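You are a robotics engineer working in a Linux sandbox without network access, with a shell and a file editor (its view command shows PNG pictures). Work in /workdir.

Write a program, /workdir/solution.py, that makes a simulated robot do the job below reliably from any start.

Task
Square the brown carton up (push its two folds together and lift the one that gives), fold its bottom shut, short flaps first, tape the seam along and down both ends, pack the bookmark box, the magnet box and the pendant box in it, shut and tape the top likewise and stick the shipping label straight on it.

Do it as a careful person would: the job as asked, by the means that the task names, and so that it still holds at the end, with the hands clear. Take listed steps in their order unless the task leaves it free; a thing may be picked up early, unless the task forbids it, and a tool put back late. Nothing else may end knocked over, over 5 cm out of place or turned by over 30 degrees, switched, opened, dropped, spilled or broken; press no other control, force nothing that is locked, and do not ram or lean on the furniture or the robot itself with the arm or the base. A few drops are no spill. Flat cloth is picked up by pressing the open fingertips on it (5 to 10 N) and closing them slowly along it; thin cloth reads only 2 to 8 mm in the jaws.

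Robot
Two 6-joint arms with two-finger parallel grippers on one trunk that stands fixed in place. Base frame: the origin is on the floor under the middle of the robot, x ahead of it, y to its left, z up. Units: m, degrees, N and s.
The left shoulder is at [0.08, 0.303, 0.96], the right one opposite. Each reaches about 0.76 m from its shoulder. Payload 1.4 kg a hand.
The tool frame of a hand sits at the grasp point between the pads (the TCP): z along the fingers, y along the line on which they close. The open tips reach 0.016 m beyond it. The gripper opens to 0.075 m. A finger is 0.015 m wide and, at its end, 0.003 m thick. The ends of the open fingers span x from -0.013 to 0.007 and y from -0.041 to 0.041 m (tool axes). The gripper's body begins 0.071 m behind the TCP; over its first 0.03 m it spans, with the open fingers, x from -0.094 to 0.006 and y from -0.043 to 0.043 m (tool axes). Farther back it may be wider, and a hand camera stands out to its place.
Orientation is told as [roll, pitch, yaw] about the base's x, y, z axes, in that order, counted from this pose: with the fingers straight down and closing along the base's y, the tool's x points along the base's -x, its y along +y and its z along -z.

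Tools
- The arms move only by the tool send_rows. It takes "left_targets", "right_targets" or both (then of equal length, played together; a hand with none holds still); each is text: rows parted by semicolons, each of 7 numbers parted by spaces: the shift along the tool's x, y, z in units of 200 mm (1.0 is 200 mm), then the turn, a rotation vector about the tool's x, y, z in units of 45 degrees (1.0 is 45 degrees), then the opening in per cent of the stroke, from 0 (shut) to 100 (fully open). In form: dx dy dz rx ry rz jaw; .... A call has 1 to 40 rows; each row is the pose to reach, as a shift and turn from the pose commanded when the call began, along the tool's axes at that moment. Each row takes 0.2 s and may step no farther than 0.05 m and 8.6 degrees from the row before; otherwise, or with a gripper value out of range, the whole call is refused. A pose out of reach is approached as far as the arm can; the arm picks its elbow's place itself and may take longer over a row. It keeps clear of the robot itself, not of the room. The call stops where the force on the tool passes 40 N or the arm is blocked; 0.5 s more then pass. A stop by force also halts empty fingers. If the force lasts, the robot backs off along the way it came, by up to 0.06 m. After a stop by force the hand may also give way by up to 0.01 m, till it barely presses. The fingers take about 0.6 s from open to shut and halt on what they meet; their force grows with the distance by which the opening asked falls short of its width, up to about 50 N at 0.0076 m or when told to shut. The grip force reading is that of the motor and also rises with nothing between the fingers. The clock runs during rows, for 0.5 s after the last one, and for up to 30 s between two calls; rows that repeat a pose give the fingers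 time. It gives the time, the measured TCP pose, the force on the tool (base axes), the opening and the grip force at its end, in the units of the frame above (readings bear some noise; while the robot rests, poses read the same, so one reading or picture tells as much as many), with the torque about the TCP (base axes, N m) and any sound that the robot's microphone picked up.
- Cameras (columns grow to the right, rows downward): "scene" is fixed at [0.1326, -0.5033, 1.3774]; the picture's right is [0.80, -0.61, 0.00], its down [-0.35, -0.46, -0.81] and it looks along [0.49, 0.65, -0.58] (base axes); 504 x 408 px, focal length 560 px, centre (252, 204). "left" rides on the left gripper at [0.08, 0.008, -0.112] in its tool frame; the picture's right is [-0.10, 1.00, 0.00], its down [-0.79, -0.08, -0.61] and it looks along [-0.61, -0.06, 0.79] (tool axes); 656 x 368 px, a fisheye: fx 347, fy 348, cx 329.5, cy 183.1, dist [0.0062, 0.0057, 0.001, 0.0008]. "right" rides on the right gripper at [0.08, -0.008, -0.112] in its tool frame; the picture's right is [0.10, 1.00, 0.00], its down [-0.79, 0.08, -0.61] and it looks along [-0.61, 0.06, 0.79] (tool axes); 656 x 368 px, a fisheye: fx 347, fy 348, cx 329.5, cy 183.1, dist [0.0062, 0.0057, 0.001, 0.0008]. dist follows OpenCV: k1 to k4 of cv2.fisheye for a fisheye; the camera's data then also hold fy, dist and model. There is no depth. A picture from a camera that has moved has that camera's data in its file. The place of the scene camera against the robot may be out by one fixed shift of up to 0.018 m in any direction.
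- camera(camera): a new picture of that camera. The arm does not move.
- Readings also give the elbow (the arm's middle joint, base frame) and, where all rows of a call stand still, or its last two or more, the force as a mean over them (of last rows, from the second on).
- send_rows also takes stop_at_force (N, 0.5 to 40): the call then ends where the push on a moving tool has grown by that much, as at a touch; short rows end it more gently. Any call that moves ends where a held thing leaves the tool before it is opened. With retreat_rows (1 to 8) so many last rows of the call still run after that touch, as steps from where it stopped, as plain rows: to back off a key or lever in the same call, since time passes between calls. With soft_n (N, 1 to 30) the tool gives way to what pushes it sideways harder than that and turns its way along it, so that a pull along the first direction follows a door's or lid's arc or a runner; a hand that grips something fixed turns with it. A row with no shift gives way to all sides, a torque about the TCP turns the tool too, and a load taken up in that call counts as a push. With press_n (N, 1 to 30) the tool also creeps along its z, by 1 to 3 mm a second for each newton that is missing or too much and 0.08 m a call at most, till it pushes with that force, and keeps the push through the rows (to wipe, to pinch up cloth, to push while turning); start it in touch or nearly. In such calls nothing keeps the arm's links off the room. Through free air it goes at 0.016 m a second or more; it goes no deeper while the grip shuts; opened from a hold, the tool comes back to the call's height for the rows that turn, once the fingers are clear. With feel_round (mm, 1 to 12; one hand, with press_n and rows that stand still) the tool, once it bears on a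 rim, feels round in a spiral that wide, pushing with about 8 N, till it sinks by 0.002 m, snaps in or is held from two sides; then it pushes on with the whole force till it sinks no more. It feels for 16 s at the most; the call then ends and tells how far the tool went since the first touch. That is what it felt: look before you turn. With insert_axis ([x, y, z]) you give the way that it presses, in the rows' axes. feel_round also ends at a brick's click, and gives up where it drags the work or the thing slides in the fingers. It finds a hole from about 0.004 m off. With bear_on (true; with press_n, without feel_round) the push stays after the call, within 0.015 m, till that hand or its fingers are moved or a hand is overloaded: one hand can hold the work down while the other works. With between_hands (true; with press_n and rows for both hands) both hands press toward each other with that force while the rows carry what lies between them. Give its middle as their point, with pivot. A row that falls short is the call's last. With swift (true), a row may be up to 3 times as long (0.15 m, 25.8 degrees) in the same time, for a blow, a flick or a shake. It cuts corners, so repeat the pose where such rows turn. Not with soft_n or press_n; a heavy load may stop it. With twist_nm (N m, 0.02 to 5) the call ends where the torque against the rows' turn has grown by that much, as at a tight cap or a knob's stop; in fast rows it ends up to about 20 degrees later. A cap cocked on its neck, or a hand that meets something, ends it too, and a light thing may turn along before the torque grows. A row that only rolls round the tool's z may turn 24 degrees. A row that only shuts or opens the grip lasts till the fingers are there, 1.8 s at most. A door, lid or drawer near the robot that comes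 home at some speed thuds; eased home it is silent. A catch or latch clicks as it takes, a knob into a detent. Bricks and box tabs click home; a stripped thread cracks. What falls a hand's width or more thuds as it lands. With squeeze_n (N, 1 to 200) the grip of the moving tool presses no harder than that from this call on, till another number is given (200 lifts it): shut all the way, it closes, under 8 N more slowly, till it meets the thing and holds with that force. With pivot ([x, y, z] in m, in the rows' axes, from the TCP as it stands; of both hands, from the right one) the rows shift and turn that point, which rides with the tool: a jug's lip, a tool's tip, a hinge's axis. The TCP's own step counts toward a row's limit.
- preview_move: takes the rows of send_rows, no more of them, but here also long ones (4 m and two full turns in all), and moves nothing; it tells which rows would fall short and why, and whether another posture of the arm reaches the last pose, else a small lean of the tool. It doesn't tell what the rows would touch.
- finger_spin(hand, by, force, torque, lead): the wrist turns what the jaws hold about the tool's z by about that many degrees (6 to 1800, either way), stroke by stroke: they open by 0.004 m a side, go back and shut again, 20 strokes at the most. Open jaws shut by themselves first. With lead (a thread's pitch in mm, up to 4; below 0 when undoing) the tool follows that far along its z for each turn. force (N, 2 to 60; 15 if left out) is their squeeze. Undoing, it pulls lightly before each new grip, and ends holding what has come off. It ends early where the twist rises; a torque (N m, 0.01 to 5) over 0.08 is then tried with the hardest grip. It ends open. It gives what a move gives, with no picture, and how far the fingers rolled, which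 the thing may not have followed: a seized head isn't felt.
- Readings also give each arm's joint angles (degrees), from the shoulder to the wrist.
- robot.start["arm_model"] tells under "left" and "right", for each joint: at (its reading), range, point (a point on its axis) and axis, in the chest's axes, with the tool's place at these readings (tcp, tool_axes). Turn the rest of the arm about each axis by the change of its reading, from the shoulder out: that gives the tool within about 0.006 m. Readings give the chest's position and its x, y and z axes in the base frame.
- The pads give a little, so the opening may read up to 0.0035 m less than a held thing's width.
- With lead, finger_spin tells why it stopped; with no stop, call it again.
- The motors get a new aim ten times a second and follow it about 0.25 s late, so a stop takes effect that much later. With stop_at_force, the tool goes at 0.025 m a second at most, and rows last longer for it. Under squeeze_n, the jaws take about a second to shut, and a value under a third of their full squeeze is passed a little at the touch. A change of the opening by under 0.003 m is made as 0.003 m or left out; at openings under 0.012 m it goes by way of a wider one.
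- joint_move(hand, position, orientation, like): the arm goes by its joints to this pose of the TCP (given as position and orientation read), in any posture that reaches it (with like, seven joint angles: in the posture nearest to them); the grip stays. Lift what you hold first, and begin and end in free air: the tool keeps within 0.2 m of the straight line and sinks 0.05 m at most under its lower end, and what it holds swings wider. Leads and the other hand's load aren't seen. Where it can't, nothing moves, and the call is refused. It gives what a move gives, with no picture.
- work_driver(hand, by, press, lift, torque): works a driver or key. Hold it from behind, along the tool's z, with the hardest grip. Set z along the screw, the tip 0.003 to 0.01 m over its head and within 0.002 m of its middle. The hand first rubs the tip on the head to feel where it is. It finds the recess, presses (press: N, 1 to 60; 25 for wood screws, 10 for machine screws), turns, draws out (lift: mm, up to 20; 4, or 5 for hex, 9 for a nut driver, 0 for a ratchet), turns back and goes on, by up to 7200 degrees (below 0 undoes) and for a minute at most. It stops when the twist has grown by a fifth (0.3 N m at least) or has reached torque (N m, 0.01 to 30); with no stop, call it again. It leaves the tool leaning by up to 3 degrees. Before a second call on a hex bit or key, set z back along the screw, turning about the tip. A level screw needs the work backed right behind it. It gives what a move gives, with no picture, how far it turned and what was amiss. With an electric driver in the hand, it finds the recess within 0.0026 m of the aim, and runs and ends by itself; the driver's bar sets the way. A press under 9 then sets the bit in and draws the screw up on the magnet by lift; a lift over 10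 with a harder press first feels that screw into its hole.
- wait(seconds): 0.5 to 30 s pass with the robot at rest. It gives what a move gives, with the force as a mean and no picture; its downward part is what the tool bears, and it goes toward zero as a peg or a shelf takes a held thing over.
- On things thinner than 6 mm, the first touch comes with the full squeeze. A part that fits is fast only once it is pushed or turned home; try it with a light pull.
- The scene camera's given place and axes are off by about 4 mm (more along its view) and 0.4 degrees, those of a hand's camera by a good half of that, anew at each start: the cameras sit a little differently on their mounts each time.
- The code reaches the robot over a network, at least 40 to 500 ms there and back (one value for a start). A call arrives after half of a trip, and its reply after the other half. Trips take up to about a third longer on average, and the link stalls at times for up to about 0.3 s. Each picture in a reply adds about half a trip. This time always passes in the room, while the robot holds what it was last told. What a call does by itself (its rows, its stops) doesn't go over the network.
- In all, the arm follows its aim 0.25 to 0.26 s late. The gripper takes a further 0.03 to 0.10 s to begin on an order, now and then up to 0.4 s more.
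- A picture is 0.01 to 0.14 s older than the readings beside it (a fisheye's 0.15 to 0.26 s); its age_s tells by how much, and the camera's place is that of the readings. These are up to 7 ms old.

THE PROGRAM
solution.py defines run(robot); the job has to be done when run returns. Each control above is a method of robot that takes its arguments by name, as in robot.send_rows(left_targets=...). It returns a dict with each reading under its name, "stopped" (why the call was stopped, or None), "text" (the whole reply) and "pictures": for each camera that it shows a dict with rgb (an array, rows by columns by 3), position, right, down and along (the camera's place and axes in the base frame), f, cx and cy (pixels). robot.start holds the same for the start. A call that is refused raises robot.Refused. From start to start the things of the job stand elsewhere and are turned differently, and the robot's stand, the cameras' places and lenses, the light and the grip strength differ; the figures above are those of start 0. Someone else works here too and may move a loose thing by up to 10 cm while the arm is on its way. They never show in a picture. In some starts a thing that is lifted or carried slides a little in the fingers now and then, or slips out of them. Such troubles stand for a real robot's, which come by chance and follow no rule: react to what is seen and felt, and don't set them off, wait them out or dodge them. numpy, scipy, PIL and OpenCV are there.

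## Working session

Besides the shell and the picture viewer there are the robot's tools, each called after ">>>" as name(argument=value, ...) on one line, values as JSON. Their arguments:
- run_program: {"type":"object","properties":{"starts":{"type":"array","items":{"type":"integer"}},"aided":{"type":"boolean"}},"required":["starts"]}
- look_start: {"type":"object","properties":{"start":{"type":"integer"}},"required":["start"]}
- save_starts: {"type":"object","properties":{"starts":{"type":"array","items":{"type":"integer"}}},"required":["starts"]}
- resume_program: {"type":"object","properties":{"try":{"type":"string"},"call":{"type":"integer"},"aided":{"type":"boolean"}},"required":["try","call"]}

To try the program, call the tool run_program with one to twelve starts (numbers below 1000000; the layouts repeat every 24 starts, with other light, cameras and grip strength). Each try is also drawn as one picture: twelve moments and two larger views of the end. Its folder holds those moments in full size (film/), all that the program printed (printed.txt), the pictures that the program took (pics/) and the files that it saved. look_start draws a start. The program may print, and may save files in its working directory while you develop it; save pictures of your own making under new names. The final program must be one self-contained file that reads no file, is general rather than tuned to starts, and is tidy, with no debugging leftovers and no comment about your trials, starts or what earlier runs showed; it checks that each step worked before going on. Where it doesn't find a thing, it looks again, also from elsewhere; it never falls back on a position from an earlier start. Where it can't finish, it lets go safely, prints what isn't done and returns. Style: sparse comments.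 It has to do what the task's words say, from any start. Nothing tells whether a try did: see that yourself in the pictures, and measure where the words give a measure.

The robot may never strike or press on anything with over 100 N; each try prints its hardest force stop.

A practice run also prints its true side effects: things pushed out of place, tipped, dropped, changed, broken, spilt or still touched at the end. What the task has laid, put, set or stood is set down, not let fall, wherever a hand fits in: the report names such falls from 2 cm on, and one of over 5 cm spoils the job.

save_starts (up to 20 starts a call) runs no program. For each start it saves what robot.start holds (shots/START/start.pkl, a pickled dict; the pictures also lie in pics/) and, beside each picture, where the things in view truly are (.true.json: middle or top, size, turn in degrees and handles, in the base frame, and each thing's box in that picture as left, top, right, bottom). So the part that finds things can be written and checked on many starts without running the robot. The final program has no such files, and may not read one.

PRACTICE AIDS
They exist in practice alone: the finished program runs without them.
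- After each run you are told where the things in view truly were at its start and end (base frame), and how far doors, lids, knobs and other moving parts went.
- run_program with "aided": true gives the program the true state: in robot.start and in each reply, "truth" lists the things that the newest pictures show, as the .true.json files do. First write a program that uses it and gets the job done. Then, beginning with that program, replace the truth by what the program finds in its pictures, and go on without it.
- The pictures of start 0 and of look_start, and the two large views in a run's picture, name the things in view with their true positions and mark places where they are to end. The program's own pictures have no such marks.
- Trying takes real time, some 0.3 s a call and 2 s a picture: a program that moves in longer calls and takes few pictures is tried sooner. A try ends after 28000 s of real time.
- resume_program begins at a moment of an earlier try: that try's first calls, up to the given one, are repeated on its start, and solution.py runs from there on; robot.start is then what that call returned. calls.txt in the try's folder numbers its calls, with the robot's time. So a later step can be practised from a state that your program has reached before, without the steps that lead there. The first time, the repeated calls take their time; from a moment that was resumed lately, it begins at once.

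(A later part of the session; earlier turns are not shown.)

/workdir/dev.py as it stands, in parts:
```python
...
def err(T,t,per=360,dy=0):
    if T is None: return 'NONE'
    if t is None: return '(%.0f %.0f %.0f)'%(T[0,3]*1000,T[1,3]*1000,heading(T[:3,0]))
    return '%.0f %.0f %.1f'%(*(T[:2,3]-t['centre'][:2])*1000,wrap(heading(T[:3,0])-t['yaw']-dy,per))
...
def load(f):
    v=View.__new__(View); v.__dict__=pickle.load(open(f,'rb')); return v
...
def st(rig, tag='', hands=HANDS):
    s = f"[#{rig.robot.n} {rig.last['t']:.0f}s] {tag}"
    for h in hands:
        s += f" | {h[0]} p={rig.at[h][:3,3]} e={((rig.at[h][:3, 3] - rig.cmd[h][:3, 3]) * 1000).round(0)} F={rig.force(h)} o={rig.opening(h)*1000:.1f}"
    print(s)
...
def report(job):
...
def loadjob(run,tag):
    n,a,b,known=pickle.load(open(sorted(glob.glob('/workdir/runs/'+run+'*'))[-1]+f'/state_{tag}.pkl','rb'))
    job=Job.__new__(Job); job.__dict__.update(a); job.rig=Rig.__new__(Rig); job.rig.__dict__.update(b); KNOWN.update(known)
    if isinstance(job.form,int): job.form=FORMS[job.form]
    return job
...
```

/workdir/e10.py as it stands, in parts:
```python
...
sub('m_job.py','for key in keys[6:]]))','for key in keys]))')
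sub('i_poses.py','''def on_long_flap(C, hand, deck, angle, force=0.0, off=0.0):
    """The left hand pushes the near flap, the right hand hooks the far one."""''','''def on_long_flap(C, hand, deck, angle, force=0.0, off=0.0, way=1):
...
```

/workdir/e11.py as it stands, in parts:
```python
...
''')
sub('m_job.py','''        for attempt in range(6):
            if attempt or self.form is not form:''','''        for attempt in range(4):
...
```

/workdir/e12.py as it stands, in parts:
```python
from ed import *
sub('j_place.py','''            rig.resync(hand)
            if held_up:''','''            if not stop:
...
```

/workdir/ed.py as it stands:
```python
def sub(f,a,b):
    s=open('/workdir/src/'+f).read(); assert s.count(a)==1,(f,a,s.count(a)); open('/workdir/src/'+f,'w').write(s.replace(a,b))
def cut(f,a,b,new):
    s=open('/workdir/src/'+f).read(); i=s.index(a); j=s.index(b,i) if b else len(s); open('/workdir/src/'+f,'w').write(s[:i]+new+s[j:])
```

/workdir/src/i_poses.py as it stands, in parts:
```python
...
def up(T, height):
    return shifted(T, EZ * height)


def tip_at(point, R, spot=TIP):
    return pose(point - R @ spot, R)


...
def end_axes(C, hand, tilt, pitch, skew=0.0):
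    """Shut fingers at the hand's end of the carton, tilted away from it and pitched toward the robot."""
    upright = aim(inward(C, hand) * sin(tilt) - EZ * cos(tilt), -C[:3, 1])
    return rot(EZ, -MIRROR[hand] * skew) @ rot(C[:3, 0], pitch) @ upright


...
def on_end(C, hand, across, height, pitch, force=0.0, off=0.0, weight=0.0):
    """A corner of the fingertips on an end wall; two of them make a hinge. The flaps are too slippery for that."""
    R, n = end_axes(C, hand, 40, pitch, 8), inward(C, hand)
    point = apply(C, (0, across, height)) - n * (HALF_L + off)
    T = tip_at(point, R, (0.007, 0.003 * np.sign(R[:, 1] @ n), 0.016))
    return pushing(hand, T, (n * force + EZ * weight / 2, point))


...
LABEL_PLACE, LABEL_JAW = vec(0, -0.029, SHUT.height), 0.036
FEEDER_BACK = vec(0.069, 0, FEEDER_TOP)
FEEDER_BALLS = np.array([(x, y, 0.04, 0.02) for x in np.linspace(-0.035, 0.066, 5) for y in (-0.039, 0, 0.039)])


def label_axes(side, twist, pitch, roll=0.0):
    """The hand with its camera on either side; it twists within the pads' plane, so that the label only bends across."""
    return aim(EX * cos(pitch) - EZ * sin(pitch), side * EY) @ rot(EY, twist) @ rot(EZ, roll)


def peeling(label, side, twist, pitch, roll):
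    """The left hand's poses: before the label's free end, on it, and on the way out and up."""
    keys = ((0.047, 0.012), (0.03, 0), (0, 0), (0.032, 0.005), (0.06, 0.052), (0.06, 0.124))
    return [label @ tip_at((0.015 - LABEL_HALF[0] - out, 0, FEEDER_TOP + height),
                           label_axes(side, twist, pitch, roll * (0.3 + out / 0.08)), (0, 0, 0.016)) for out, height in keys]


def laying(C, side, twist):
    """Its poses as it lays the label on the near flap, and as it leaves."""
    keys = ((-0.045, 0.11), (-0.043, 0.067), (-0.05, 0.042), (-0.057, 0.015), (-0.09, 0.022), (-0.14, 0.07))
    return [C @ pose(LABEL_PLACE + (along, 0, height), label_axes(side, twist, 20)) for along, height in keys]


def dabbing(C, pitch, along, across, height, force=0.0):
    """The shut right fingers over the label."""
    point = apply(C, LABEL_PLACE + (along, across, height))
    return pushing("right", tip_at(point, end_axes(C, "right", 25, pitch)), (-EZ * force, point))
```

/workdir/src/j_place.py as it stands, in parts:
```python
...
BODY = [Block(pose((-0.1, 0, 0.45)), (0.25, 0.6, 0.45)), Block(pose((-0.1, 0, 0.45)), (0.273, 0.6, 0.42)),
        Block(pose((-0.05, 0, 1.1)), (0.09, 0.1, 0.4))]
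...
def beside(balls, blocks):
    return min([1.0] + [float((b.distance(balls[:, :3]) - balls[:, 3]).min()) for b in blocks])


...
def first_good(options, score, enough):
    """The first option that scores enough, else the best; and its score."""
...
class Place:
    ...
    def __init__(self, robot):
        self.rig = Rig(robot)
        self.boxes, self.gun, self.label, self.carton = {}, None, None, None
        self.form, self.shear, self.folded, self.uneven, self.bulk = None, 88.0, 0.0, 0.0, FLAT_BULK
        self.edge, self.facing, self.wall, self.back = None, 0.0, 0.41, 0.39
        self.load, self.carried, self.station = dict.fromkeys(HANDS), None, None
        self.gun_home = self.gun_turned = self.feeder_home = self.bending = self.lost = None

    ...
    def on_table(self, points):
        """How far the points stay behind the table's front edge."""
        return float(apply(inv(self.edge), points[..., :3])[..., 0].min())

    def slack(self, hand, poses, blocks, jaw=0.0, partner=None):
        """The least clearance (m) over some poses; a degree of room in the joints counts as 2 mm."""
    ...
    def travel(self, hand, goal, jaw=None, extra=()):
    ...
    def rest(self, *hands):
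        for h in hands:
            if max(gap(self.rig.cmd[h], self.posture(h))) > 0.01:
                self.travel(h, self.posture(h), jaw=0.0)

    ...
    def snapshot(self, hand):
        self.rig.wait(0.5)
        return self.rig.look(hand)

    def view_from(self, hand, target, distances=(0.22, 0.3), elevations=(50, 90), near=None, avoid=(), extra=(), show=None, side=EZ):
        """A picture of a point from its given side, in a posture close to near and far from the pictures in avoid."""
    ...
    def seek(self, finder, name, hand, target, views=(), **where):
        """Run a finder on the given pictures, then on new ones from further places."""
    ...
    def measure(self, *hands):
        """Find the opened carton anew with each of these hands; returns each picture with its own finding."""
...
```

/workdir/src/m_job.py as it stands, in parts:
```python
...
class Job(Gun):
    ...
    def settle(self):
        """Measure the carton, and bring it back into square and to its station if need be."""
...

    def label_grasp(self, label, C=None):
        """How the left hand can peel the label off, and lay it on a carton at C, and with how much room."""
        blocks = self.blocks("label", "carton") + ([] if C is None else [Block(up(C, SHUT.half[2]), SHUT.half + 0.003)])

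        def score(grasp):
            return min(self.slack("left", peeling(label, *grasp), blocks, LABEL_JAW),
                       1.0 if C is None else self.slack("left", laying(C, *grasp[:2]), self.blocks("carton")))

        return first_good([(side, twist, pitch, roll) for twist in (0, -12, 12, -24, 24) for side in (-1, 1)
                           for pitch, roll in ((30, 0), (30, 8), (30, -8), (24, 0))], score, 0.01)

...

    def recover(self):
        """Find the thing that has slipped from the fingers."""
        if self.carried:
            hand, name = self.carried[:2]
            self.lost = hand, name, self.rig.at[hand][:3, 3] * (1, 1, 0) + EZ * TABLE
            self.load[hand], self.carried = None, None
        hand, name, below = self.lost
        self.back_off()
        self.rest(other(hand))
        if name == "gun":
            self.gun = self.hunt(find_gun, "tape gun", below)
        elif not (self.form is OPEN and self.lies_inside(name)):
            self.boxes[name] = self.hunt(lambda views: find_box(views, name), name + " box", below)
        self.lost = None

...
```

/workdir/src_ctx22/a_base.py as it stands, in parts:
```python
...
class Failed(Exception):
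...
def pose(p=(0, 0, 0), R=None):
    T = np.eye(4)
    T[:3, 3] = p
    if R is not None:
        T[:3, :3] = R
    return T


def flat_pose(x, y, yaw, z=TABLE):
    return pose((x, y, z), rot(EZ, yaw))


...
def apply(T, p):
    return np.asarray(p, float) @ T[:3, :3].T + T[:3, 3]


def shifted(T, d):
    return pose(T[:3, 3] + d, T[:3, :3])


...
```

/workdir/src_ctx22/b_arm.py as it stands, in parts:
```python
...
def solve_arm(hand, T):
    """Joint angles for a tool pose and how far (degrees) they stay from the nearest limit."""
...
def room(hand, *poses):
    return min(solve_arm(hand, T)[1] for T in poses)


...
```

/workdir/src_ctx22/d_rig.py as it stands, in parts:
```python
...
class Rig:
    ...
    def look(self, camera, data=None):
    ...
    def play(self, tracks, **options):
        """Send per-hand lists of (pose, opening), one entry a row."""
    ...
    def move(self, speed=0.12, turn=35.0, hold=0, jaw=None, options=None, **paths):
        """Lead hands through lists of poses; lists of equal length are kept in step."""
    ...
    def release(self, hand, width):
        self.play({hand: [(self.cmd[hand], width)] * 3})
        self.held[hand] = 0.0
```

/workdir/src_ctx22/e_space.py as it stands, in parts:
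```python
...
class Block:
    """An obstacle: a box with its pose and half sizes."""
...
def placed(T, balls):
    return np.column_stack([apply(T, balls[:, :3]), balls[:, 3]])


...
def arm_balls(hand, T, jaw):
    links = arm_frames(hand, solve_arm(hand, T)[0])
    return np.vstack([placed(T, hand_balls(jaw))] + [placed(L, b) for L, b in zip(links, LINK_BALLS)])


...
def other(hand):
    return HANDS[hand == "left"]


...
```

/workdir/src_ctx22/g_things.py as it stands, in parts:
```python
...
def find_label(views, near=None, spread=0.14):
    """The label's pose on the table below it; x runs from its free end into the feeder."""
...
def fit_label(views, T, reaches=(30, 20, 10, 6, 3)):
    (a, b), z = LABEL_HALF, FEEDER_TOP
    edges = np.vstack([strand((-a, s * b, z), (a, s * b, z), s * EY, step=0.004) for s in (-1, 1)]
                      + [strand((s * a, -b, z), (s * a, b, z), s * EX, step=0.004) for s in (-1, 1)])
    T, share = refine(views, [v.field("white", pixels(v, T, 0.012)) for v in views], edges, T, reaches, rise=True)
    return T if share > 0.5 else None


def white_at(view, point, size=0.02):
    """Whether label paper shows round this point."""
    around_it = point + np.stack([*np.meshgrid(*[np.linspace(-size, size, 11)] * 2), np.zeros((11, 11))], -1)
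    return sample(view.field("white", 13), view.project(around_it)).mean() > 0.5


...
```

```bash
cd /workdir && cp -r src src_ctx23 && cat > t120.py <<'E'
from dev import *
job=loadjob('116_start1222','12')
print(err(job.carton,None),err(job.station,None),err(job.label,None),err(job.edge,None),err(job.gun,None),job.boxes)
def seat(C,hand): return C @ pose(LABEL_PLACE, rot(EZ, 180 * (hand == "right")))
def lay(C,hand,side,twist):
    keys = ((-0.045, 0.11), (-0.043, 0.067), (-0.05, 0.042), (-0.057, 0.015), (-0.09, 0.022), (-0.14, 0.07))
    return [seat(C,hand) @ pose((along, 0, height), label_axes(side, twist, 20)) for along, height in keys]
def dab(C,hand,pitch,along,across,height):
    return tip_at(apply(seat(C,other(hand)),(along,across,height)), end_axes(C, hand, 25, pitch))
self=job; label=job.label
for side in (-1,1):
  for twist in (-36,-24,-12,0,12,24,36):
    print(side,twist,[round(1000*self.slack('right',peeling(label,side,twist,p,r),self.blocks('label','carton'),LABEL_JAW)) for p,r in ((30, 0), (30, 8), (30, -8), (24, 0))], solve_arm('right',peeling(label,side,twist,30,0)[2])[0].round(),
     'lay@station',round(1000*self.slack('right',lay(job.station,'right',side,twist),self.blocks('carton'))))
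rim = np.array([(x, y, 0.03, 0.001) for x in np.linspace(-HALF_L, HALF_L, 9) for y in np.linspace(-HALF_W, HALF_W, 7)])
blocks=self.blocks('carton')
for a,b,turn in itertools.product((-0.03,0,0.03,0.06),np.arange(-0.26,0.2,0.04),range(-60,46,15)):
    C=shifted(self.station @ flat_pose(0, 0, turn, 0), self.edge[:3, :2] @ (a,b))
    there=placed(C,rim)
    n1=min(beside(there, blocks), self.on_table(there) + 0.025)
    if n1<0.005: continue
    hands = min(max(self.slack(h, [on_end(C, h, 0, 0.085, pitch, off=0.03)], blocks) for pitch in (20, 4)) for h in HANDS)
    if hands<0: continue
    bl=self.blocks("label", "carton")+[Block(up(C, SHUT.half[2]), SHUT.half + 0.003)]
    res=[(min(p:=self.slack('right',peeling(label,side,twist,30,0),bl,LABEL_JAW),l:=self.slack('right',lay(C,'right',side,twist),blocks)),p,l,side,twist) for side in (-1,1) for twist in (-24,-12,0,12,24)]
    d=max(self.slack('left',[dab(C,'left',pitch,x,-0.02,z) for x, z in ((-0.04, 0.07), (0.14, 0.07), (0.042, 0))],BODY) for pitch in (8,16,24,0,-8,-16,32))
    r=max(res)
    print(a,round(b,2),turn,err(C,None),'%.0f %.0f'%(n1*1000,hands*1000),'best %.0f peel %.0f lay %.0f'%tuple(1000*np.array(r[:3])),r[3:],'dab %.0f'%(d*1000))
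E
python3 t120.py
```

```text
(435 -227 -93) (440 -230 -89) (616 -350 -47) (179 -313 -46) (96 -712 -44) {}
-1 -36 [49, 49, 49, 46] [  6.  42. 125. -53. 103. -66.] lay@station -127
-1 -24 [49, 49, 49, 46] [ 11.  43. 118. -40. 117. -62.] lay@station -92
-1 -12 [47, 47, 47, 45] [ 14.  46. 106. -23. 130. -55.] lay@station -65
-1 0 [43, 43, 42, 41] [ 16.  52.  91.  -1. 140. -46.] lay@station -40
-1 12 [34, 35, 34, 34] [ 16.  63.  67.  29. 148. -31.] lay@station -53
-1 24 [-42, -44, -40, -40] [ 16.  89.  16.  77. 153. -12.] lay@station -120
-1 36 [-105, -105, -105, -107] [ 15.  91.  16. 100. 153.  10.] lay@station -99
1 -36 [-100, -95, -105, -84] [  16.   83.   26.   98.  153. -168.] lay@station 28
1 -24 [-121, -123, -108, -121] [ 15.  57.  77.  46. 153. 166.] lay@station 14
1 -12 [-77, -96, -59, -76] [ 13.  45. 101.   7. 147. 143.] lay@station -32
1 0 [-38, -56, -20, -30] [ 10.  41. 116. -20. 137. 128.] lay@station -71
1 12 [-13, -30, 4, -3] [  5.  40. 125. -40. 123. 118.] lay@station -106
1 24 [3, -15, 16, 11] [ -0.  42. 130. -53. 107. 113.] lay@station -115
1 36 [12, -5, 23, 20] [ -6.  46. 130. -62.  91. 109.] lay@station -124
-0.03 -0.1 -30 (347 -278 -119) 8 3 best -16 peel -13 lay -16 (1, 12) dab -45
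-0.03 -0.06 -30 (376 -250 -119) 8 27 best -13 peel -13 lay -5 (1, 12) dab -35
-0.03 -0.02 -30 (405 -222 -119) 8 34 best -13 peel -13 lay 8 (1, 12) dab -27
-0.03 0.02 -30 (434 -195 -119) 8 5 best -13 peel -13 lay 26 (1, 12) dab -6
0 -0.22 0 (282 -383 -89) 9 5 best -43 peel -42 lay -43 (-1, 24) dab -140
0 -0.18 -15 (311 -355 -104) 19 8 best -26 peel 31 lay -26 (-1, 12) dab -106
0 -0.18 0 (311 -355 -89) 9 17 best -42 peel -42 lay -33 (-1, 24) dab -121
0 -0.18 15 (311 -355 -74) 9 3 best -57 peel -42 lay -57 (-1, 24) dab -142
0 -0.14 -15 (339 -327 -104) 19 34 best -16 peel 17 lay -16 (-1, 12) dab -90
0 -0.14 0 (339 -327 -89) 9 43 best -40 peel 26 lay -40 (-1, 12) dab -103
0 -0.14 15 (339 -327 -74) 9 15 best -50 peel -42 lay -50 (-1, 24) dab -123
0 -0.1 -30 (368 -299 -119) 38 20 best -22 peel -13 lay -22 (-1, -12) dab -72
0 -0.1 -15 (368 -299 -104) 19 45 best -24 peel 6 lay -24 (-1, 0) dab -76
0 -0.1 0 (368 -299 -89) 9 51 best -33 peel 17 lay -33 (-1, 12) dab -88
0 -0.1 15 (368 -299 -74) 9 22 best -44 peel -42 lay -44 (-1, 24) dab -107
0 -0.06 -30 (397 -272 -119) 38 9 best -14 peel -13 lay -14 (1, 12) dab -62
0 -0.06 -15 (397 -272 -104) 19 45 best -30 peel -15 lay -30 (-1, 0) dab -64
0 -0.06 0 (397 -272 -89) 9 51 best -25 peel 17 lay -25 (-1, 12) dab -74
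0 -0.06 15 (397 -272 -74) 9 28 best -42 peel -42 lay -37 (-1, 24) dab -92
0 -0.02 -15 (426 -244 -104) 19 44 best -31 peel -31 lay -30 (-1, -12) dab -56
0 -0.02 0 (426 -244 -89) 9 51 best -37 peel -10 lay -37 (-1, 12) dab -64
0 -0.02 15 (426 -244 -74) 9 32 best -42 peel -42 lay -30 (-1, 24) dab -80
0 0.02 -15 (454 -216 -104) 19 41 best -38 peel -38 lay -5 (1, 0) dab -49
0 0.02 0 (454 -216 -89) 9 50 best -38 peel -32 lay -38 (-1, 0) dab -56
0 0.02 15 (454 -216 -74) 9 35 best -42 peel -42 lay -42 (-1, 24) dab -70
0 0.06 0 (483 -188 -89) 9 45 best -47 peel -40 lay -47 (-1, 0) dab -50
0 0.06 15 (483 -188 -74) 9 17 best -55 peel -40 lay -55 (-1, 12) dab -63
0 0.1 0 (512 -161 -89) 9 3 best -69 peel -36 lay -69 (-1, 0) dab -48
0 0.1 15 (512 -161 -74) 9 11 best -56 peel -42 lay -56 (-1, 12) dab -58
0.03 -0.26 0 (274 -432 -89) 19 1 best -64 peel -42 lay -64 (-1, 24) dab -185
0.03 -0.22 -15 (303 -404 -104) 25 2 best -42 peel 34 lay -42 (-1, 12) dab -149
0.03 -0.22 0 (303 -404 -89) 39 13 best -52 peel -42 lay -52 (-1, 24) dab -165
0.03 -0.18 -15 (331 -377 -104) 49 26 best -32 peel 30 lay -32 (-1, 12) dab -132
0.03 -0.18 0 (331 -377 -89) 39 25 best -42 peel -42 lay -42 (-1, 24) dab -146
0.03 -0.14 -15 (360 -349 -104) 49 39 best -22 peel 17 lay -22 (-1, 12) dab -116
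0.03 -0.14 0 (360 -349 -89) 39 36 best -42 peel -42 lay -32 (-1, 24) dab -129
0.03 -0.1 -15 (389 -321 -104) 49 40 best -28 peel 12 lay -28 (-1, 12) dab -103
0.03 -0.1 0 (389 -321 -89) 39 47 best -42 peel -42 lay -22 (-1, 24) dab -114
0.03 -0.1 15 (389 -321 -74) 39 5 best -57 peel -42 lay -57 (-1, 24) dab -133
0.03 -0.06 -15 (418 -293 -104) 49 40 best -27 peel -26 lay -27 (-1, 0) dab -92
0.03 -0.06 0 (418 -293 -89) 39 47 best -36 peel -1 lay -36 (-1, 12) dab -102
0.03 -0.06 15 (418 -293 -74) 29 10 best -51 peel -42 lay -51 (-1, 24) dab -119
0.03 -0.02 -15 (446 -265 -104) 47 38 best -38 peel -38 lay -31 (1, 0) dab -84
0.03 -0.02 0 (446 -265 -89) 25 47 best -31 peel -23 lay -31 (-1, 12) dab -91
0.03 -0.02 15 (446 -265 -74) 6 12 best -44 peel -42 lay -44 (-1, 24) dab -107
0.03 0.02 -15 (475 -238 -104) 25 36 best -38 peel -38 lay -20 (1, 0) dab -78
0.03 0.02 0 (475 -238 -89) 6 46 best -52 peel -40 lay -52 (-1, 0) dab -84
0.03 0.02 15 (475 -238 -74) 7 10 best -42 peel -42 lay -37 (-1, 24) dab -98
0.03 0.06 0 (504 -210 -89) 7 32 best -49 peel -47 lay -49 (-1, 0) dab -79
0.03 0.1 0 (533 -182 -89) 8 5 best -58 peel -45 lay -58 (-1, 0) dab -76
0.06 -0.26 -15 (295 -454 -104) 17 15 best -46 peel -42 lay -46 (-1, 24) dab -193
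0.06 -0.22 -15 (323 -426 -104) 46 7 best -42 peel -42 lay -33 (-1, 24) dab -175
0.06 -0.22 0 (323 -426 -89) 69 0 best -63 peel -42 lay -63 (-1, 24) dab -190
0.06 -0.18 -15 (352 -398 -104) 75 18 best -40 peel 34 lay -40 (-1, 12) dab -158
0.06 -0.18 0 (352 -398 -89) 69 13 best -52 peel -42 lay -52 (-1, 24) dab -172
0.06 -0.14 -15 (381 -370 -104) 79 34 best -29 peel 17 lay -29 (-1, 12) dab -143
0.06 -0.14 0 (381 -370 -89) 69 24 best -42 peel -42 lay -41 (-1, 24) dab -155
0.06 -0.1 -15 (410 -343 -104) 63 34 best -27 peel 5 lay -27 (-1, 12) dab -130
0.06 -0.1 0 (410 -343 -89) 60 34 best -42 peel -42 lay -31 (-1, 24) dab -141
0.06 -0.06 -15 (439 -315 -104) 41 33 best -33 peel -32 lay -33 (-1, 0) dab -120
0.06 -0.06 0 (439 -315 -89) 31 43 best -42 peel -42 lay -35 (-1, 24) dab -129
0.06 -0.02 -15 (467 -287 -104) 19 24 best -46 peel -40 lay -46 (-1, 0) dab -112
```

```bash
cd /workdir && cat > t121.py <<'E'
from dev import *
job=loadjob('116_start'+sys.argv[1],'12')
print(err(job.carton,None),err(job.station,None),err(job.label,None),err(job.edge,None),err(job.gun,None),job.boxes)
def seat(C,flip): return C @ pose(LABEL_PLACE, rot(EZ, flip))
def lay(C,flip,side,twist):
    keys = ((-0.045, 0.11), (-0.043, 0.067), (-0.05, 0.042), (-0.057, 0.015), (-0.09, 0.022), (-0.14, 0.07))
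    return [seat(C,flip) @ pose((along, 0, height), label_axes(side, twist, 20)) for along, height in keys]
def dab(C,flip,tilt,pitch,along,across,height):
    return tip_at(apply(seat(C,flip),(along,across,height)), end_axes(C, 'left', tilt, pitch))
self=job; label=job.label
rim = np.array([(x, y, 0.03, 0.001) for x in np.linspace(-HALF_L, HALF_L, 9) for y in np.linspace(-HALF_W, HALF_W, 7)])
blocks=self.blocks('carton')
G=[(s,t,p,r) for s in (-1,1) for t in (-36,-24,-12,0,6,12,18,24) for p,r in ((30, 0), (30, 8), (30, -8), (24, 0),(24,-8))]
G=[g for g in G if self.slack('right',peeling(label,*g),self.blocks('label','carton'),LABEL_JAW)>0]
out=[]
for a,b,turn in itertools.product((-0.04,-0.02,0,0.03),np.arange(-0.18,0.1,0.03),range(-50,31,10)):
    C=shifted(self.station @ flat_pose(0, 0, turn, 0), self.edge[:3, :2] @ (a,b))
    there=placed(C,rim)
    n1=min(beside(there, blocks), self.on_table(there) + 0.035)
    if n1<0.003: continue
    hands = min(max(self.slack(h, [on_end(C, h, 0, 0.085, pitch, off=0.03)], blocks) for pitch in (20, 4)) for h in HANDS)
    if hands<0: continue
    bl=self.blocks("label", "carton")+[Block(up(C, SHUT.half[2]), SHUT.half + 0.003)]
    for flip in (0,180):
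        L={st:self.slack('right',lay(C,flip,*st),blocks) for st in {g[:2] for g in G}}
        res=[(min(p:=self.slack('right',peeling(label,*g),bl,LABEL_JAW),L[g[:2]]),p,L[g[:2]],g) for g in G if L[g[:2]]>-0.005]
        if not res: continue
        r=max(res)
        P=arm_balls('right',lay(C,flip,*r[3][:2])[3],0.01)
        d=max((self.slack('left',[dab(C,flip,tilt,pitch,x,0,z) for x, z in ((0.03, 0.07), (0.03, 0))],blocks,partner=P),tilt,pitch) for tilt in (25,40,55) for pitch in (8,16,24,0,-8,-16,32,40))
        out.append((min(r[0],d[0]),' '.join(map(str,(flip,a,round(b,2),turn,err(C,None),'%.0f %.0f'%(n1*1000,hands*1000),'best %.0f peel %.0f lay %.0f'%tuple(1000*np.array(r[:3])),r[3:],'dab %.0f'%(d[0]*1000),d[1:]))),flip,r[0]))
for o in sorted(out,reverse=True)[:14]: print(o[1])
print()
for o in sorted([o for o in out if o[2]==0],key=lambda o:-o[3])[:6]: print(o[1])
E
python3 t121.py 1222
```

```text
(435 -227 -93) (440 -230 -89) (616 -350 -47) (179 -313 -46) (96 -712 -44) {}
0 0 -0.18 0 (311 -355 -89) 19 17 best -3 peel 10 lay -3 ((1, 18, 30, -8),) dab -7 (55, 16)
0 0 -0.18 10 (311 -355 -79) 18 16 best -4 peel 33 lay -4 ((-1, -12, 30, -8),) dab -9 (55, 8)
0 0.03 -0.12 10 (375 -335 -79) 48 16 best -9 peel -9 lay 17 ((-1, -24, 30, -8),) dab -3 (55, 24)
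180 -0.04 -0.09 -30 (347 -264 -119) 8 3 best -12 peel -12 lay -2 ((1, 6, 24, -8),) dab 48 (25, 40)
0 0.03 -0.15 0 (353 -356 -89) 49 33 best -5 peel -5 lay 1 ((-1, -24, 30, -8),) dab -12 (55, 32)
180 -0.04 -0.06 -30 (369 -243 -119) 8 20 best -13 peel -13 lay -3 ((1, 12, 30, -8),) dab 49 (25, 40)
0 0 -0.09 10 (375 -293 -79) 18 36 best -9 peel -9 lay -1 ((-1, -24, 30, -8),) dab -17 (40, 32)
0 0 -0.12 0 (354 -313 -89) 19 50 best -19 peel -19 lay 2 ((-1, -36, 30, -8),) dab -7 (55, 0)
180 -0.04 -0.03 -30 (391 -222 -119) 8 38 best -20 peel -20 lay 7 ((1, 12, 30, -8),) dab 49 (25, 40)
180 -0.04 0.0 -30 (412 -201 -119) 8 27 best -20 peel -20 lay 20 ((1, 12, 30, -8),) dab 50 (25, 40)
0 0 -0.06 20 (397 -272 -69) 21 13 best -15 peel -15 lay 19 ((-1, -24, 30, 0),) dab -20 (55, -16)
0 0.03 -0.18 -10 (331 -377 -99) 55 19 best -4 peel -4 lay -1 ((-1, -36, 30, -8),) dab -21 (55, 40)
0 0.03 -0.12 0 (375 -335 -89) 49 41 best -22 peel -22 lay 23 ((-1, -36, 30, -8),) dab -15 (55, 24)
0 0.03 -0.06 10 (418 -293 -79) 38 27 best -23 peel -23 lay 9 ((-1, -24, 30, 8),) dab -3 (55, 8)

0 0.03 -0.18 10 (331 -377 -79) 48 3 best 1 peel 20 lay 1 ((-1, -12, 30, -8),) dab -33 (55, 40)
0 0 -0.12 20 (354 -313 -69) 21 7 best 0 peel 3 lay 0 ((-1, -12, 30, -8),) dab -46 (40, 40)
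0 0.03 -0.15 10 (353 -356 -79) 48 10 best -0 peel 7 lay -0 ((-1, -12, 30, -8),) dab -26 (55, 32)
0 0.03 -0.18 0 (331 -377 -89) 49 25 best -1 peel 3 lay -1 ((-1, -24, 30, -8),) dab -26 (55, 40)
0 0 -0.09 20 (375 -293 -69) 21 10 best -2 peel 3 lay -2 ((-1, -12, 30, -8),) dab -33 (40, 40)
0 0 -0.18 0 (311 -355 -89) 19 17 best -3 peel 10 lay -3 ((1, 18, 30, -8),) dab -7 (55, 16)
```

```bash
cd /workdir && python3 - <<'E'
s=open('t121.py').read()
s=s.replace("label_axes(side, twist, 20)","label_axes(side, twist, PITCH)").replace("self=job;","PITCH=float(sys.argv[2]); self=job;")
s=s.replace("for flip in (0,180)","for flip in (180,)").replace("[:14]","[:8]")
open('t121.py','w').write(s)
E
python3 t121.py 1222 30 > o1.txt & python3 t121.py 1222 38 > o2.txt; wait; cat o1.txt o2.txt
```

```text
(435 -227 -93) (440 -230 -89) (616 -350 -47) (179 -313 -46) (96 -712 -44) {}
180 -0.04 -0.09 -30 (347 -264 -119) 8 3 best -4 peel -4 lay 5 ((1, 12, 30, -8),) dab 48 (25, 40)
180 -0.04 -0.06 -30 (369 -243 -119) 8 20 best -7 peel -7 lay 3 ((1, 18, 30, -8),) dab 49 (25, 40)
180 -0.04 -0.03 -30 (391 -222 -119) 8 38 best -14 peel -14 lay -1 ((1, 24, 30, -8),) dab 49 (25, 40)
180 -0.02 -0.09 -30 (361 -278 -119) 28 14 best -20 peel -20 lay 1 ((1, 12, 30, -8),) dab 45 (25, 40)
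180 -0.04 0.0 -30 (412 -201 -119) 8 27 best -20 peel -20 lay 37 ((1, 12, 30, -8),) dab 50 (25, 40)
180 -0.02 -0.06 -30 (383 -257 -119) 28 33 best -20 peel -20 lay 9 ((1, 12, 30, -8),) dab 46 (25, 40)
180 -0.02 -0.03 -30 (405 -236 -119) 28 32 best -26 peel -26 lay 5 ((1, 18, 30, -8),) dab 47 (25, 40)
180 0 -0.12 -30 (354 -313 -119) 48 7 best -28 peel -28 lay -2 ((1, 6, 24, -8),) dab 41 (40, 40)

(435 -227 -93) (440 -230 -89) (616 -350 -47) (179 -313 -46) (96 -712 -44) {}
180 -0.04 -0.09 -30 (347 -264 -119) 8 3 best -4 peel -4 lay 15 ((1, 12, 30, -8),) dab 48 (25, 40)
180 -0.02 -0.18 -10 (297 -341 -99) 5 10 best -4 peel 35 lay -4 ((-1, 12, 30, 8),) dab 36 (55, 0)
180 -0.04 -0.06 -30 (369 -243 -119) 8 20 best -7 peel -7 lay 13 ((1, 18, 30, -8),) dab 49 (25, 40)
180 -0.04 -0.03 -30 (391 -222 -119) 8 38 best -14 peel -14 lay 8 ((1, 24, 30, -8),) dab 49 (25, 40)
180 -0.02 -0.12 -20 (340 -299 -109) 14 19 best -15 peel -15 lay -2 ((1, 6, 24, -8),) dab 44 (55, 40)
180 -0.02 -0.09 -30 (361 -278 -119) 28 14 best -17 peel -17 lay 1 ((1, 18, 30, -8),) dab 45 (25, 40)
180 0 -0.12 -30 (354 -313 -119) 48 7 best -20 peel -20 lay -0 ((1, 12, 30, -8),) dab 41 (40, 40)
180 -0.04 0.0 -30 (412 -201 -119) 8 27 best -20 peel -20 lay 44 ((1, 12, 30, -8),) dab 50 (25, 40)
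```

```bash
cd /workdir && cat > t122.py <<'E'
from dev import *
job=loadjob('116_start1222','12'); self=job
def seat(C,flip): return C @ pose(LABEL_PLACE, rot(EZ, flip))
for C in (flat_pose(0.36,-0.349,-104),flat_pose(0.375,-0.335,-85)):
 for flip in (180,0):
  for pitch in (20,35):
   for side in (-1,1):
    print(err(C,None),flip,pitch,side,' '.join('%d:%s%d'%(t,solve_arm('right',T:=seat(C,flip)@pose((-0.057,0,0.015),label_axes(side,t,pitch)))[0][3:].round().astype(int),1000*self.slack('right',[T],self.blocks('carton'))) for t in (-36,-24,-12,0,12,24)))
E
python3 t122.py
```

```text
(360 -349 -104) 180 20 -1 -36:[112  67 109]-48 -24:[104  60 110]-31 -12:[ 95  52 111]-14 0:[ 85  43 113]5 12:[ 74  35 117]2 24:[ 58  26 125]-14
(360 -349 -104) 180 20 1 -36:[ 33  16 -23]-7 -24:[ 62  22 -44]2 -12:[ 80  29 -54]16 0:[ 92  36 -60]-8 12:[103  43 -63]-29 24:[112  50 -66]-48
(360 -349 -104) 180 35 -1 -36:[104  70 123]-32 -24:[ 94  63 124]-12 -12:[ 84  56 125]-14 0:[ 72  49 128]-20 12:[ 59  41 133]-29 24:[ 40  34 142]-48
(360 -349 -104) 180 35 1 -36:[ 21  28 -14]0 -24:[ 44  32 -28]16 -12:[ 61  38 -37]33 0:[ 76  44 -43]24 12:[ 88  50 -47]0 24:[ 99  56 -50]-22
(360 -349 -104) 0 20 -1 -36:[ 59 161  45]33 -24:[ 79 154  56]18 -12:[ 92 146  62]-7 0:[102 139  65]-28 12:[112 131  67]-47 24:[120 124  69]-64
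(360 -349 -104) 0 20 1 -36:[ 119  107 -107]-61 -24:[ 111  115 -107]-45 -12:[ 103  122 -107]-29 0:[  94  131 -108]-11 12:[  84  139 -110]7 24:[  72  149 -114]7
(360 -349 -104) 0 35 -1 -36:[ 39 152  30]38 -24:[ 58 146  40]54 -12:[ 73 139  46]29 0:[ 85 132  50]5 12:[ 96 126  53]-16 24:[106 119  54]-36
(360 -349 -104) 0 35 1 -36:[ 110  104 -120]-43 -24:[ 100  111 -120]-24 -12:[  91  119 -120]-5 0:[  80  126 -121]-6 12:[  69  135 -124]-11 24:[  55  143 -128]-20
(375 -335 -85) 180 20 -1 -36:[128  76 106]-79 -24:[119  69 106]-61 -12:[110  61 106]-43 0:[101  52 106]-25 12:[ 91  43 108]-6 24:[ 80  34 111]14
(375 -335 -85) 180 20 1 -36:[ 72  21 -52]32 -24:[ 89  28 -61]-1 -12:[101  36 -66]-25 0:[111  44 -68]-46 12:[122  52 -69]-67 24:[133  59 -70]-89
(375 -335 -85) 180 35 -1 -36:[117  79 118]-57 -24:[107  72 118]-37 -12:[ 97  64 118]-17 0:[ 87  56 118]0 12:[ 76  48 120]-3 24:[ 63  39 123]-10
(375 -335 -85) 180 35 1 -36:[ 50  29 -38]35 -24:[ 68  35 -46]40 -12:[ 81  43 -51]13 0:[ 93  50 -54]-10 12:[104  57 -56]-32 24:[115  64 -57]-54
(375 -335 -85) 0 20 -1 -36:[  2 163  -3]17 -24:[ 43 161  27]28 -12:[ 68 155  44]39 0:[ 85 148  54]5 12:[ 98 141  59]-19 24:[109 134  63]-41
(375 -335 -85) 0 20 1 -36:[ 109  118 -111]-42 -24:[ 100  126 -112]-24 -12:[  90  134 -114]-4 0:[  79  142 -118]0 12:[  64  151 -126]-16 24:[  39  160 -144]-51
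(375 -335 -85) 0 35 -1 -36:[  4 150  -2]20 -24:[ 30 148  14]36 -12:[ 52 144  27]55 0:[ 69 139  35]38 12:[ 83 134  41]10 24:[ 96 128  45]-15
(375 -335 -85) 0 35 1 -36:[ 102  115 -126]-27 -24:[  91  122 -128]-20 -12:[  79  129 -131]-26 0:[  65  136 -136]-36 12:[  48  143 -145]-53 24:[  25  148 -159]-82
```

```bash
cd /workdir && cat > t122.py <<'E'
from dev import *
job=loadjob('116_start1222','12'); self=job
def seat(C,flip): return C @ pose(LABEL_PLACE, rot(EZ, flip))
keys = ((-0.045, 0.11), (-0.043, 0.067), (-0.05, 0.042), (-0.057, 0.015), (-0.09, 0.022), (-0.14, 0.07))
for C,t in ((flat_pose(0.36,-0.349,-104),12),(flat_pose(0.36,-0.349,-104),0),(flat_pose(0.375,-0.31,-94),12),(flat_pose(0.375,-0.31,-94),18)):
  for pitch in (20,26):
    print(err(C,None),pitch,t,' '.join('%s%d'%(solve_arm('right',T:=seat(C,180)@pose((a,0,h),label_axes(-1,t,pitch)))[0][3:].round().astype(int),1000*self.slack('right',[T],self.blocks('carton'))) for a,h in keys))
E
python3 t122.py
```

```text
(360 -349 -104) 20 12 [ 91  33 119]-6 [ 81  33 119]-2 [ 78  34 118]0 [ 74  35 117]2 [ 82  39 112]6 [ 99  44 107]-22
(360 -349 -104) 26 12 [ 86  35 126]-16 [ 75  35 127]-17 [ 71  36 125]-14 [ 67  37 124]-11 [ 76  40 118]0 [ 94  45 112]-11
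(360 -349 -104) 20 0 [101  42 114]-26 [ 92  41 114]-8 [ 89  42 113]-1 [ 85  43 113]5 [ 92  47 110]-8 [108  53 106]-39
(360 -349 -104) 26 0 [ 97  44 121]-17 [ 88  43 121]-6 [ 84  44 120]-4 [ 80  45 119]-2 [ 87  49 115]2 [103  54 111]-29
(375 -310 -94) 20 12 [ 93  33 118]-10 [ 84  33 119]-1 [ 80  34 117]1 [ 77  35 116]3 [ 85  39 112]6 [102  44 108]-27
(375 -310 -94) 26 12 [ 87  36 125]-14 [ 78  36 126]-15 [ 74  36 124]-12 [ 70  37 123]-10 [ 78  41 118]0 [ 96  45 112]-15
(375 -310 -94) 20 18 [ 87  29 122]-8 [ 77  29 123]-9 [ 73  29 121]-6 [ 70  30 120]-3 [ 79  34 114]7 [ 97  39 109]-17
(375 -310 -94) 26 18 [ 80  32 130]-23 [ 70  31 130]-24 [ 66  32 128]-20 [ 62  33 127]-17 [ 72  36 120]-4 [ 91  41 114]-5
```

```bash
cd /workdir && python3 - <<'E'
from ed import *
sub('i_poses.py','''FEEDER_BACK = vec(0.069, 0, FEEDER_TOP)
FEEDER_BALLS = np.array([(x, y, 0.04, 0.02) for x in np.linspace(-0.035, 0.066, 5) for y in (-0.039, 0, 0.039)])
''','')
sub('i_poses.py','''    """The left hand's poses: before''','''    """The hand's poses: before''')
cut('i_poses.py','def laying(C, side, twist):','def dabbing(','''def laying(C, hand, side, twist):
    """Its poses as it lays the label on the near flap, from the left end, and as it leaves."""
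    pitch, first = (20, -0.03) if hand == "left" else (32, -0.017)
    keys = ((first, 0.105), (first, 0.076), (-0.028, 0.061), (-0.035, 0.037), (-0.042, 0.0095), (-0.075, 0.017), (-0.125, 0.065))
    return [C @ tip_at(LABEL_PLACE + (along, 0, height), label_axes(side, twist, pitch), (0, 0, 0.016)) for along, height in keys]


''')
cut('m_job.py','    def label_grasp(','    def recover(','''    def label_grasp(self, hand, C=None):
        """How a hand can peel the label off, and lay it on a carton at C, and with how much room."""
        blocks = self.blocks("label", "carton") + ([] if C is None else [Block(up(C, SHUT.half[2]), SHUT.half + 0.003)])

        def score(grasp):
            return min(self.slack(hand, peeling(self.label, *grasp), blocks, LABEL_JAW),
                       1.0 if C is None else self.slack(hand, laying(C, hand, *grasp[:2]), self.blocks("carton")))

        return first_good([(side, twist, pitch, roll) for twist in (0, -12, 12, -24, 24) for side in (-1, 1)
                           for pitch, roll in ((30, 0), (30, 8), (30, -8), (24, 0))], score, 0.01)

    def locate_label(self, hand, near):
        """Tells whether the label is where it was."""
        old = self.label
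        self.label = self.seek(lambda views: find_label(views, old[:3, 3]), "label", hand, apply(old, (0, 0, FEEDER_TOP)),
                               distances=(0.2, 0.26), near=up(near, 0.06))
        return gap(old, self.label)[0] < 0.025

    def take_label(self, hand):
        """Peel the label off its feeder; returns the poses for laying it."""
        rig, first = self.rig, None
        for _ in range(5):
            still = self.locate_label(hand, peeling(self.label, *self.label_grasp(hand, self.carton)[0])[2])
            grasp, value = self.label_grasp(hand, self.carton)
            if not still or value < -0.004:
                continue
            self.travel(hand, peeling(self.label, *grasp)[0], jaw=LABEL_JAW)
            close = fit_label([self.snapshot(hand)], self.label)
            print("   label", grasp, value, None if close is None else (inv(self.label) @ close)[:3, 3])  # DEBUG
            if close is None or gap(close, self.label)[0] > 0.02:
                continue
            # A label that is part way out droops, and is gripped deeper.
            first = close if first is None else first
            way = peeling(close @ pose(EX * np.clip((inv(close) @ first)[0, 3] / 2, 0, 0.02)), *grasp)
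            rig.move(speed=0.04, hold=2, **{hand: way[1:3]})
            rig.play({hand: [(way[2], max(0.0, LABEL_JAW - 0.004 * k)) for k in range(1, 14)]}, squeeze_n=200)
            st(rig, "shut", [hand]); self.snapshot(hand)  # DEBUG
            rig.move(speed=0.04, **{hand: way[3:]})
            if fit_label([self.snapshot(hand)], close, (12, 8, 5, 3)) is None:
                return laying(self.carton, hand, *grasp[:2])
        raise Failed("the label cannot be taken")

    def lay_label(self, hand):
        rig, way = self.rig, self.take_label(hand)

        def ease(pitch):
            return self.slack("right", [dabbing(self.carton, pitch, x, -0.02, z) for x, z in ((-0.04, 0.07), (0.14, 0.07), (0.042, 0))], BODY)

        def dabs(*keys):
            return [dabbing(self.carton, pitch, *key) for key in keys]

        pitch = first_good((8, 16, 24, 0, -8, -16), ease, 0.008)[0]
        if hand == "left":
            self.travel("right", *dabs((0.14, 0, 0.07)), jaw=0.0)
        self.load[hand] = np.array([(x, 0, z, 0.025) for x in (-0.02, 0.02) for z in (0.03, 0.07, 0.1)])
        self.travel(hand, way[0])
        self.load[hand] = None
        rig.move(speed=0.03, hold=2, **{hand: way[1:5]})
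        if hand == "right": st(rig, "laid", [hand]); self.snapshot(hand); rig.look("scene"); report(self)  # DEBUG
        if hand == "left":
            rig.move(right=dabs((0.03, 0, 0.025), (0.03, 0, 0.003), (0.03, 0, 0, 5)), speed=0.05, hold=2)
        rig.release(hand, 0.008)
        rig.move(speed=0.04, **{hand: way[5:]})
        if hand == "right": st(rig, "left it", [hand]); self.snapshot(hand); rig.look("scene"); report(self)  # DEBUG
        self.rest("left")
        if hand == "right":
            self.measure("right")
            self.travel("right", *dabs((0.03, 0, 0.04)), jaw=0.0)
        spots = ((0, 0), (-0.04, 0.02), (-0.04, -0.02), (0, -0.02), (0.042, -0.02), (0.042, 0.02), (0, 0.02))
        keys = [(*spot, *press) for spot in spots for press in ((0.008, 0), (0, 6), (0, 6), (0.008, 0))]
        rig.move(right=dabs((0.03, 0, 0.01), *keys, (0.08, 0, 0.06)), speed=0.05)

    def label_place(self, hand):
        """Where the carton leaves this hand room for the label."""
        blocks = self.blocks("carton")
        rim = np.array([(x, y, 0.03, 0.001) for x in np.linspace(-HALF_L, HALF_L, 9) for y in np.linspace(-HALF_W, HALF_W, 7)])

        def score(C):
            there, need = placed(C, rim), 1.0
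            if C is not self.carton:
                hands = [max(self.slack(h, [on_end(C, h, 0, 0.085, pitch, off=0.03)], blocks) for pitch in (20, 4)) for h in HANDS]
                need = min(beside(there, blocks), self.on_table(there) + 0.025, *hands)
            return min(need, self.label_grasp(hand, C)[1]) if need > 0 else -0.5

        moves = itertools.product((0, 0.03, -0.03), (0, -0.04, -0.08, -0.11, -0.14, -0.17), range(-30, 31, 10))
        places = [shifted(self.station @ flat_pose(0, 0, turn, 0), self.edge[:3, :2] @ shift)
                  for *shift, turn in sorted(moves, key=lambda m: math.hypot(m[0], m[1], m[2] * 0.003))]
        return first_good([self.carton] + places, score, 0.012)[0]

    def stick_label(self):
        for _ in range(3):
            hand = "left" if self.label_grasp("left")[1] > 0.002 else "right"
            place = self.label_place(hand)
            print("   label by", hand, err(place, None), self.label_grasp(hand, place))  # DEBUG
            if place is not self.carton:
                self.station = place
                self.settle()
            self.rest(other(hand))
            self.measure(hand)
            self.lay_label(hand)
            middle, views = apply(self.carton, LABEL_PLACE), []
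            for _ in range(2):
                views += self.view_from("right", middle, elevations=(65, 90), avoid=views)
                if views and white_at(views[-1], middle):
                    return
        raise Failed("the label does not stay on the carton")

''')
sub('j_place.py','self.gun_turned = self.feeder_home = ','self.gun_turned = ')
E
tail -n 34 src/m_job.py; cat dry.py | head -70
```

```text
        elif self.carried:
            self.set_down(*self.carried)
        self.rest("right", "left")

    def steps(self):
        yield "finding the things", self.survey
        yield "making room", self.make_room
        yield "squaring the carton up", self.square
        yield "standing it bottom up", self.stand_up
        yield "shutting its bottom", lambda: self.shut(UPTURNED)
        yield "taping its bottom", lambda: self.seal(UPTURNED)
        yield "turning it over", self.turn_over
        for name in BOXES:
            yield f"packing the {name} box", lambda name=name: self.pack(name)
        yield "shutting its top", lambda: (self.settle(), self.shut(SHUT))
        yield "taping its top", lambda: self.seal(SHUT)
        yield "putting the tape gun back", lambda: self.turn_gun(self.gun_home)
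        yield "sticking the label on", self.stick_label
        yield "tidying up", self.tidy_up


def run(robot):
    job = Job(robot)
    steps = list(job.steps())
    try:
        while steps:
            job.attempt(steps[0][1])
            steps.pop(0)
    except Exception as reason:
        print(f"Stopped: {reason}. Not done: {', '.join(name for name, _ in steps)}.")
        try:
            job.let_go()
        except Exception as reason:
            print(f"The hands are not clear: {reason}.")
# kinematic dry run of the whole job without vision: finds Python errors and planning failures
from dev import *
import dev, io, contextlib
from multiprocessing import Pool
L=pickle.load(open('layouts.pkl','rb'))
def synth(n):
    r=np.random.default_rng(n); ok=[k for k in range(24) if k!=22]; e=L[r.choice(ok)]['edge'][0,3]
    def one(get,turn):
        while True:
            l=L[r.choice(ok)]; T=get(l)
            if T is not None: return flat_pose(T[0,3]-l['edge'][0,3]+e+r.normal(0,0.01),T[1,3]+r.normal(0,0.015),heading(T[:3,0])+r.normal(0,turn))
    def pts(b): return placed(b.T,np.array([(x,y,0,0) for x in np.linspace(-1,1,15) for y in np.linspace(-1,1,15)])*(*b.half,0))
    tall=lambda b:Block(b.T,(*b.half[:2],1))
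    while True:
        l=dict(carton=one(lambda l:l['carton'],5),label=one(lambda l:l['label'],4),gun=one(lambda l:l['gun'],4),boxes={k:one(lambda l:l['boxes'][k],200) for k in BOXES})
        G=[[Block(l['carton']@pose(FLAT_BULK[0]),FLAT_BULK[1])],[lying(l['label']@pose((0.015,0,0)),(0.14,0.1,0.07))],gun_blocks(l['gun'])]+[[lying(T,BOXES[k][1])] for k,T in l['boxes'].items()]
        if all(beside(pts(a),map(tall,B))>0.015 for A in G for B in G if A is not B for a in A) and all(pts(a)[:,0].min()>e-0.03*(A is G[0]) for A in G for a in A) and max(T[0,3] for T in [l['label'],*l['boxes'].values()])<0.73: break
    l['edge']=flat_pose(e,apply(l['carton'],(0.075,0,0))[1],0); return l
class Bot:
    def __init__(s,n):
        s.start=pickle.load(open(f'shots/{n%24}/start.pkl','rb')); s.n=0; s.t=0; s.width=0; s.hold=set()
        s.T={h:arm_frames(h,vec(4-MIRROR[h]*45*(n==22),0,92,68,90,0))[-1] for h in HANDS}; s.o=dict.fromkeys(HANDS,0.0); s.start=dict(s.start,**s.reply())
    def reply(s):
        r={'stopped':None,'text':'','t':s.t,'heard':'rip'}
        for h in HANDS: r.update({h+'_position':s.T[h][:3,3],h+'_orientation':to_rpy(s.T[h][:3,:3]),h+'_opening':s.o[h],h+'_force':[0,0,0]})
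        return r
    def wait(s,seconds): s.t+=seconds; s.n+=1; return s.reply()
    def send_rows(s,**k):
        s.n+=1; rows=0
        for h in HANDS:
            if h+'_targets' in k:
                R=k[h+'_targets'].split(';'); rows=len(R); x=np.array(R[-1].split(),float); assert rows<=40
                s.T[h]=s.T[h]@pose(x[:3]*0.2,expm(np.radians(x[3:6]*45))); want=x[6]*0.00075
                if want>0: s.o[h]=want; s.hold.discard(h)
                elif rows==7 and len(set(r.strip() for r in R))==1 and 'squeeze_n' in k: s.o[h]=s.width; s.hold.add(h)
                elif h not in s.hold: s.o[h]=0
        s.t+=rows*0.2+0.9; return s.reply()
class V:
    def __init__(s,T,name): s.T=T; s.name=name
class Dry(Job):
    def __init__(s,n):
        Job.__init__(s,Bot(n)); l=L[n] if n<24 else synth(n); s.rig.look=lambda c,d=None:V(s.rig.at.get(c,np.eye(4))@pose(CAMERA),c)
        s.boxes=dict(l['boxes']); s.label=l['label']; s.carton=l['carton']; s.set_edge(l['edge'])
        s.gun=l['gun'] if l['gun'] is not None else flat_pose(s.edge[0,3]+0.24,min(-0.4,apply(s.carton,(0.26,0,0))[1]-0.12),0); s.widen()
    def survey(s): pass
    def seek(s,finder,name,hand,target,views=(),**w):
        if not views and not s.view_from(hand,target,**w): print('NOVIEW',name,hand)
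        if name=='carton': return (V(None,hand),s.carton,0.0)
        if name.endswith(' box'): s.rig.robot.width=BOXES[name[:-4]][1][1]; return s.boxes[name[:-4]]
        s.rig.robot.width={'tape gun':0.0218,'label':0.0003}.get(name,0)
        return {'tape gun':s.gun,'label':s.label,'flat carton':s.carton}.get(name,True)
    def feel_table(s,poses): return both(lambda h:(0,0))
    def recognise(s,*f):
        s.carton=s.station; s.view_carton('right',None); s.view_carton('left',None); s.set_carton(s.station,TALL if TALL in f else LYING if s.form is UPTURNED else OPEN)
    def tape_lies(s,*a): return True
    def lies_inside(s,name): s.view_from("right", apply(s.carton,(0,0,0.05)), (0.3, 0.36), (72, 90), show=apply(s.carton, INSIDE)); return True
    def meet_wall(s,a,h,l,f): s.roll((a,h,l,f,0 if a>0 else 180)); return a
    def roll(s,*k): Job.roll(s,*k); s.k=k[-1]; return True
    def roller(s): return vec(s.k[0],0,s.k[1]) if hasattr(s,'k') else np.zeros(3)
dev.box_field=lambda *a:None; dev.coverage=lambda *a:(lambda p:0); dev.white_at=lambda *a:True; dev.report=lambda j:None; dev.find_flat=lambda v:None
_k=[0]
def _fl(v,T,*r): return None if r else T
dev.fit_label=_fl
def one(n):
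    buf=io.StringIO(); t=time.time(); res='ok'
    with contextlib.redirect_stdout(buf):
        j=Dry(n)
        try:
            for name,step in j.steps(): print('STEP',name); j.attempt(step)
            res+=' D %s'%err(j.bending,None)
```

```bash
cd /workdir && python3 - <<'E'
from ed import *
sub('m_job.py','''yield "tidying up", self.tidy_up''','''yield "taking the hands away", lambda: self.rest("right", "left")''')
sub('m_job.py','''hand = "left" if self.label_grasp("left")[1] > 0.002 else "right"''','''hand = first_good(HANDS, lambda h: self.label_grasp(h)[1], 0.002)[0]''')
E
cat > t123.py <<'E'
from dev import *
for s in (1222,1150,1246):
    j=loadjob('116_start%d'%s,'12'); t=time.time()
    hand = first_good(HANDS, lambda h: j.label_grasp(h)[1], 0.002)[0]
    C=j.label_place(hand); print(s,hand,err(j.label,None),err(j.carton,None),err(C,None),j.label_grasp(hand,C),round(time.time()-t,1))
E
python3 t123.py; ./go.sh 116 12 14 1222
```

```text
1222 right (616 -350 -47) (435 -227 -93) (339 -370 -89) ((-1, -12, 30, -8), 0.008668539789596967) 7.4
1150 right (613 -347 -47) (441 -226 -90) (343 -331 -79) ((-1, -12, 30, -8), 0.009275470921222693) 7.8
1246 right (614 -347 -47) (443 -229 -90) (339 -370 -89) ((-1, -12, 30, -8), 0.008915636763704337) 7.3
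116_start1222 call 694
```

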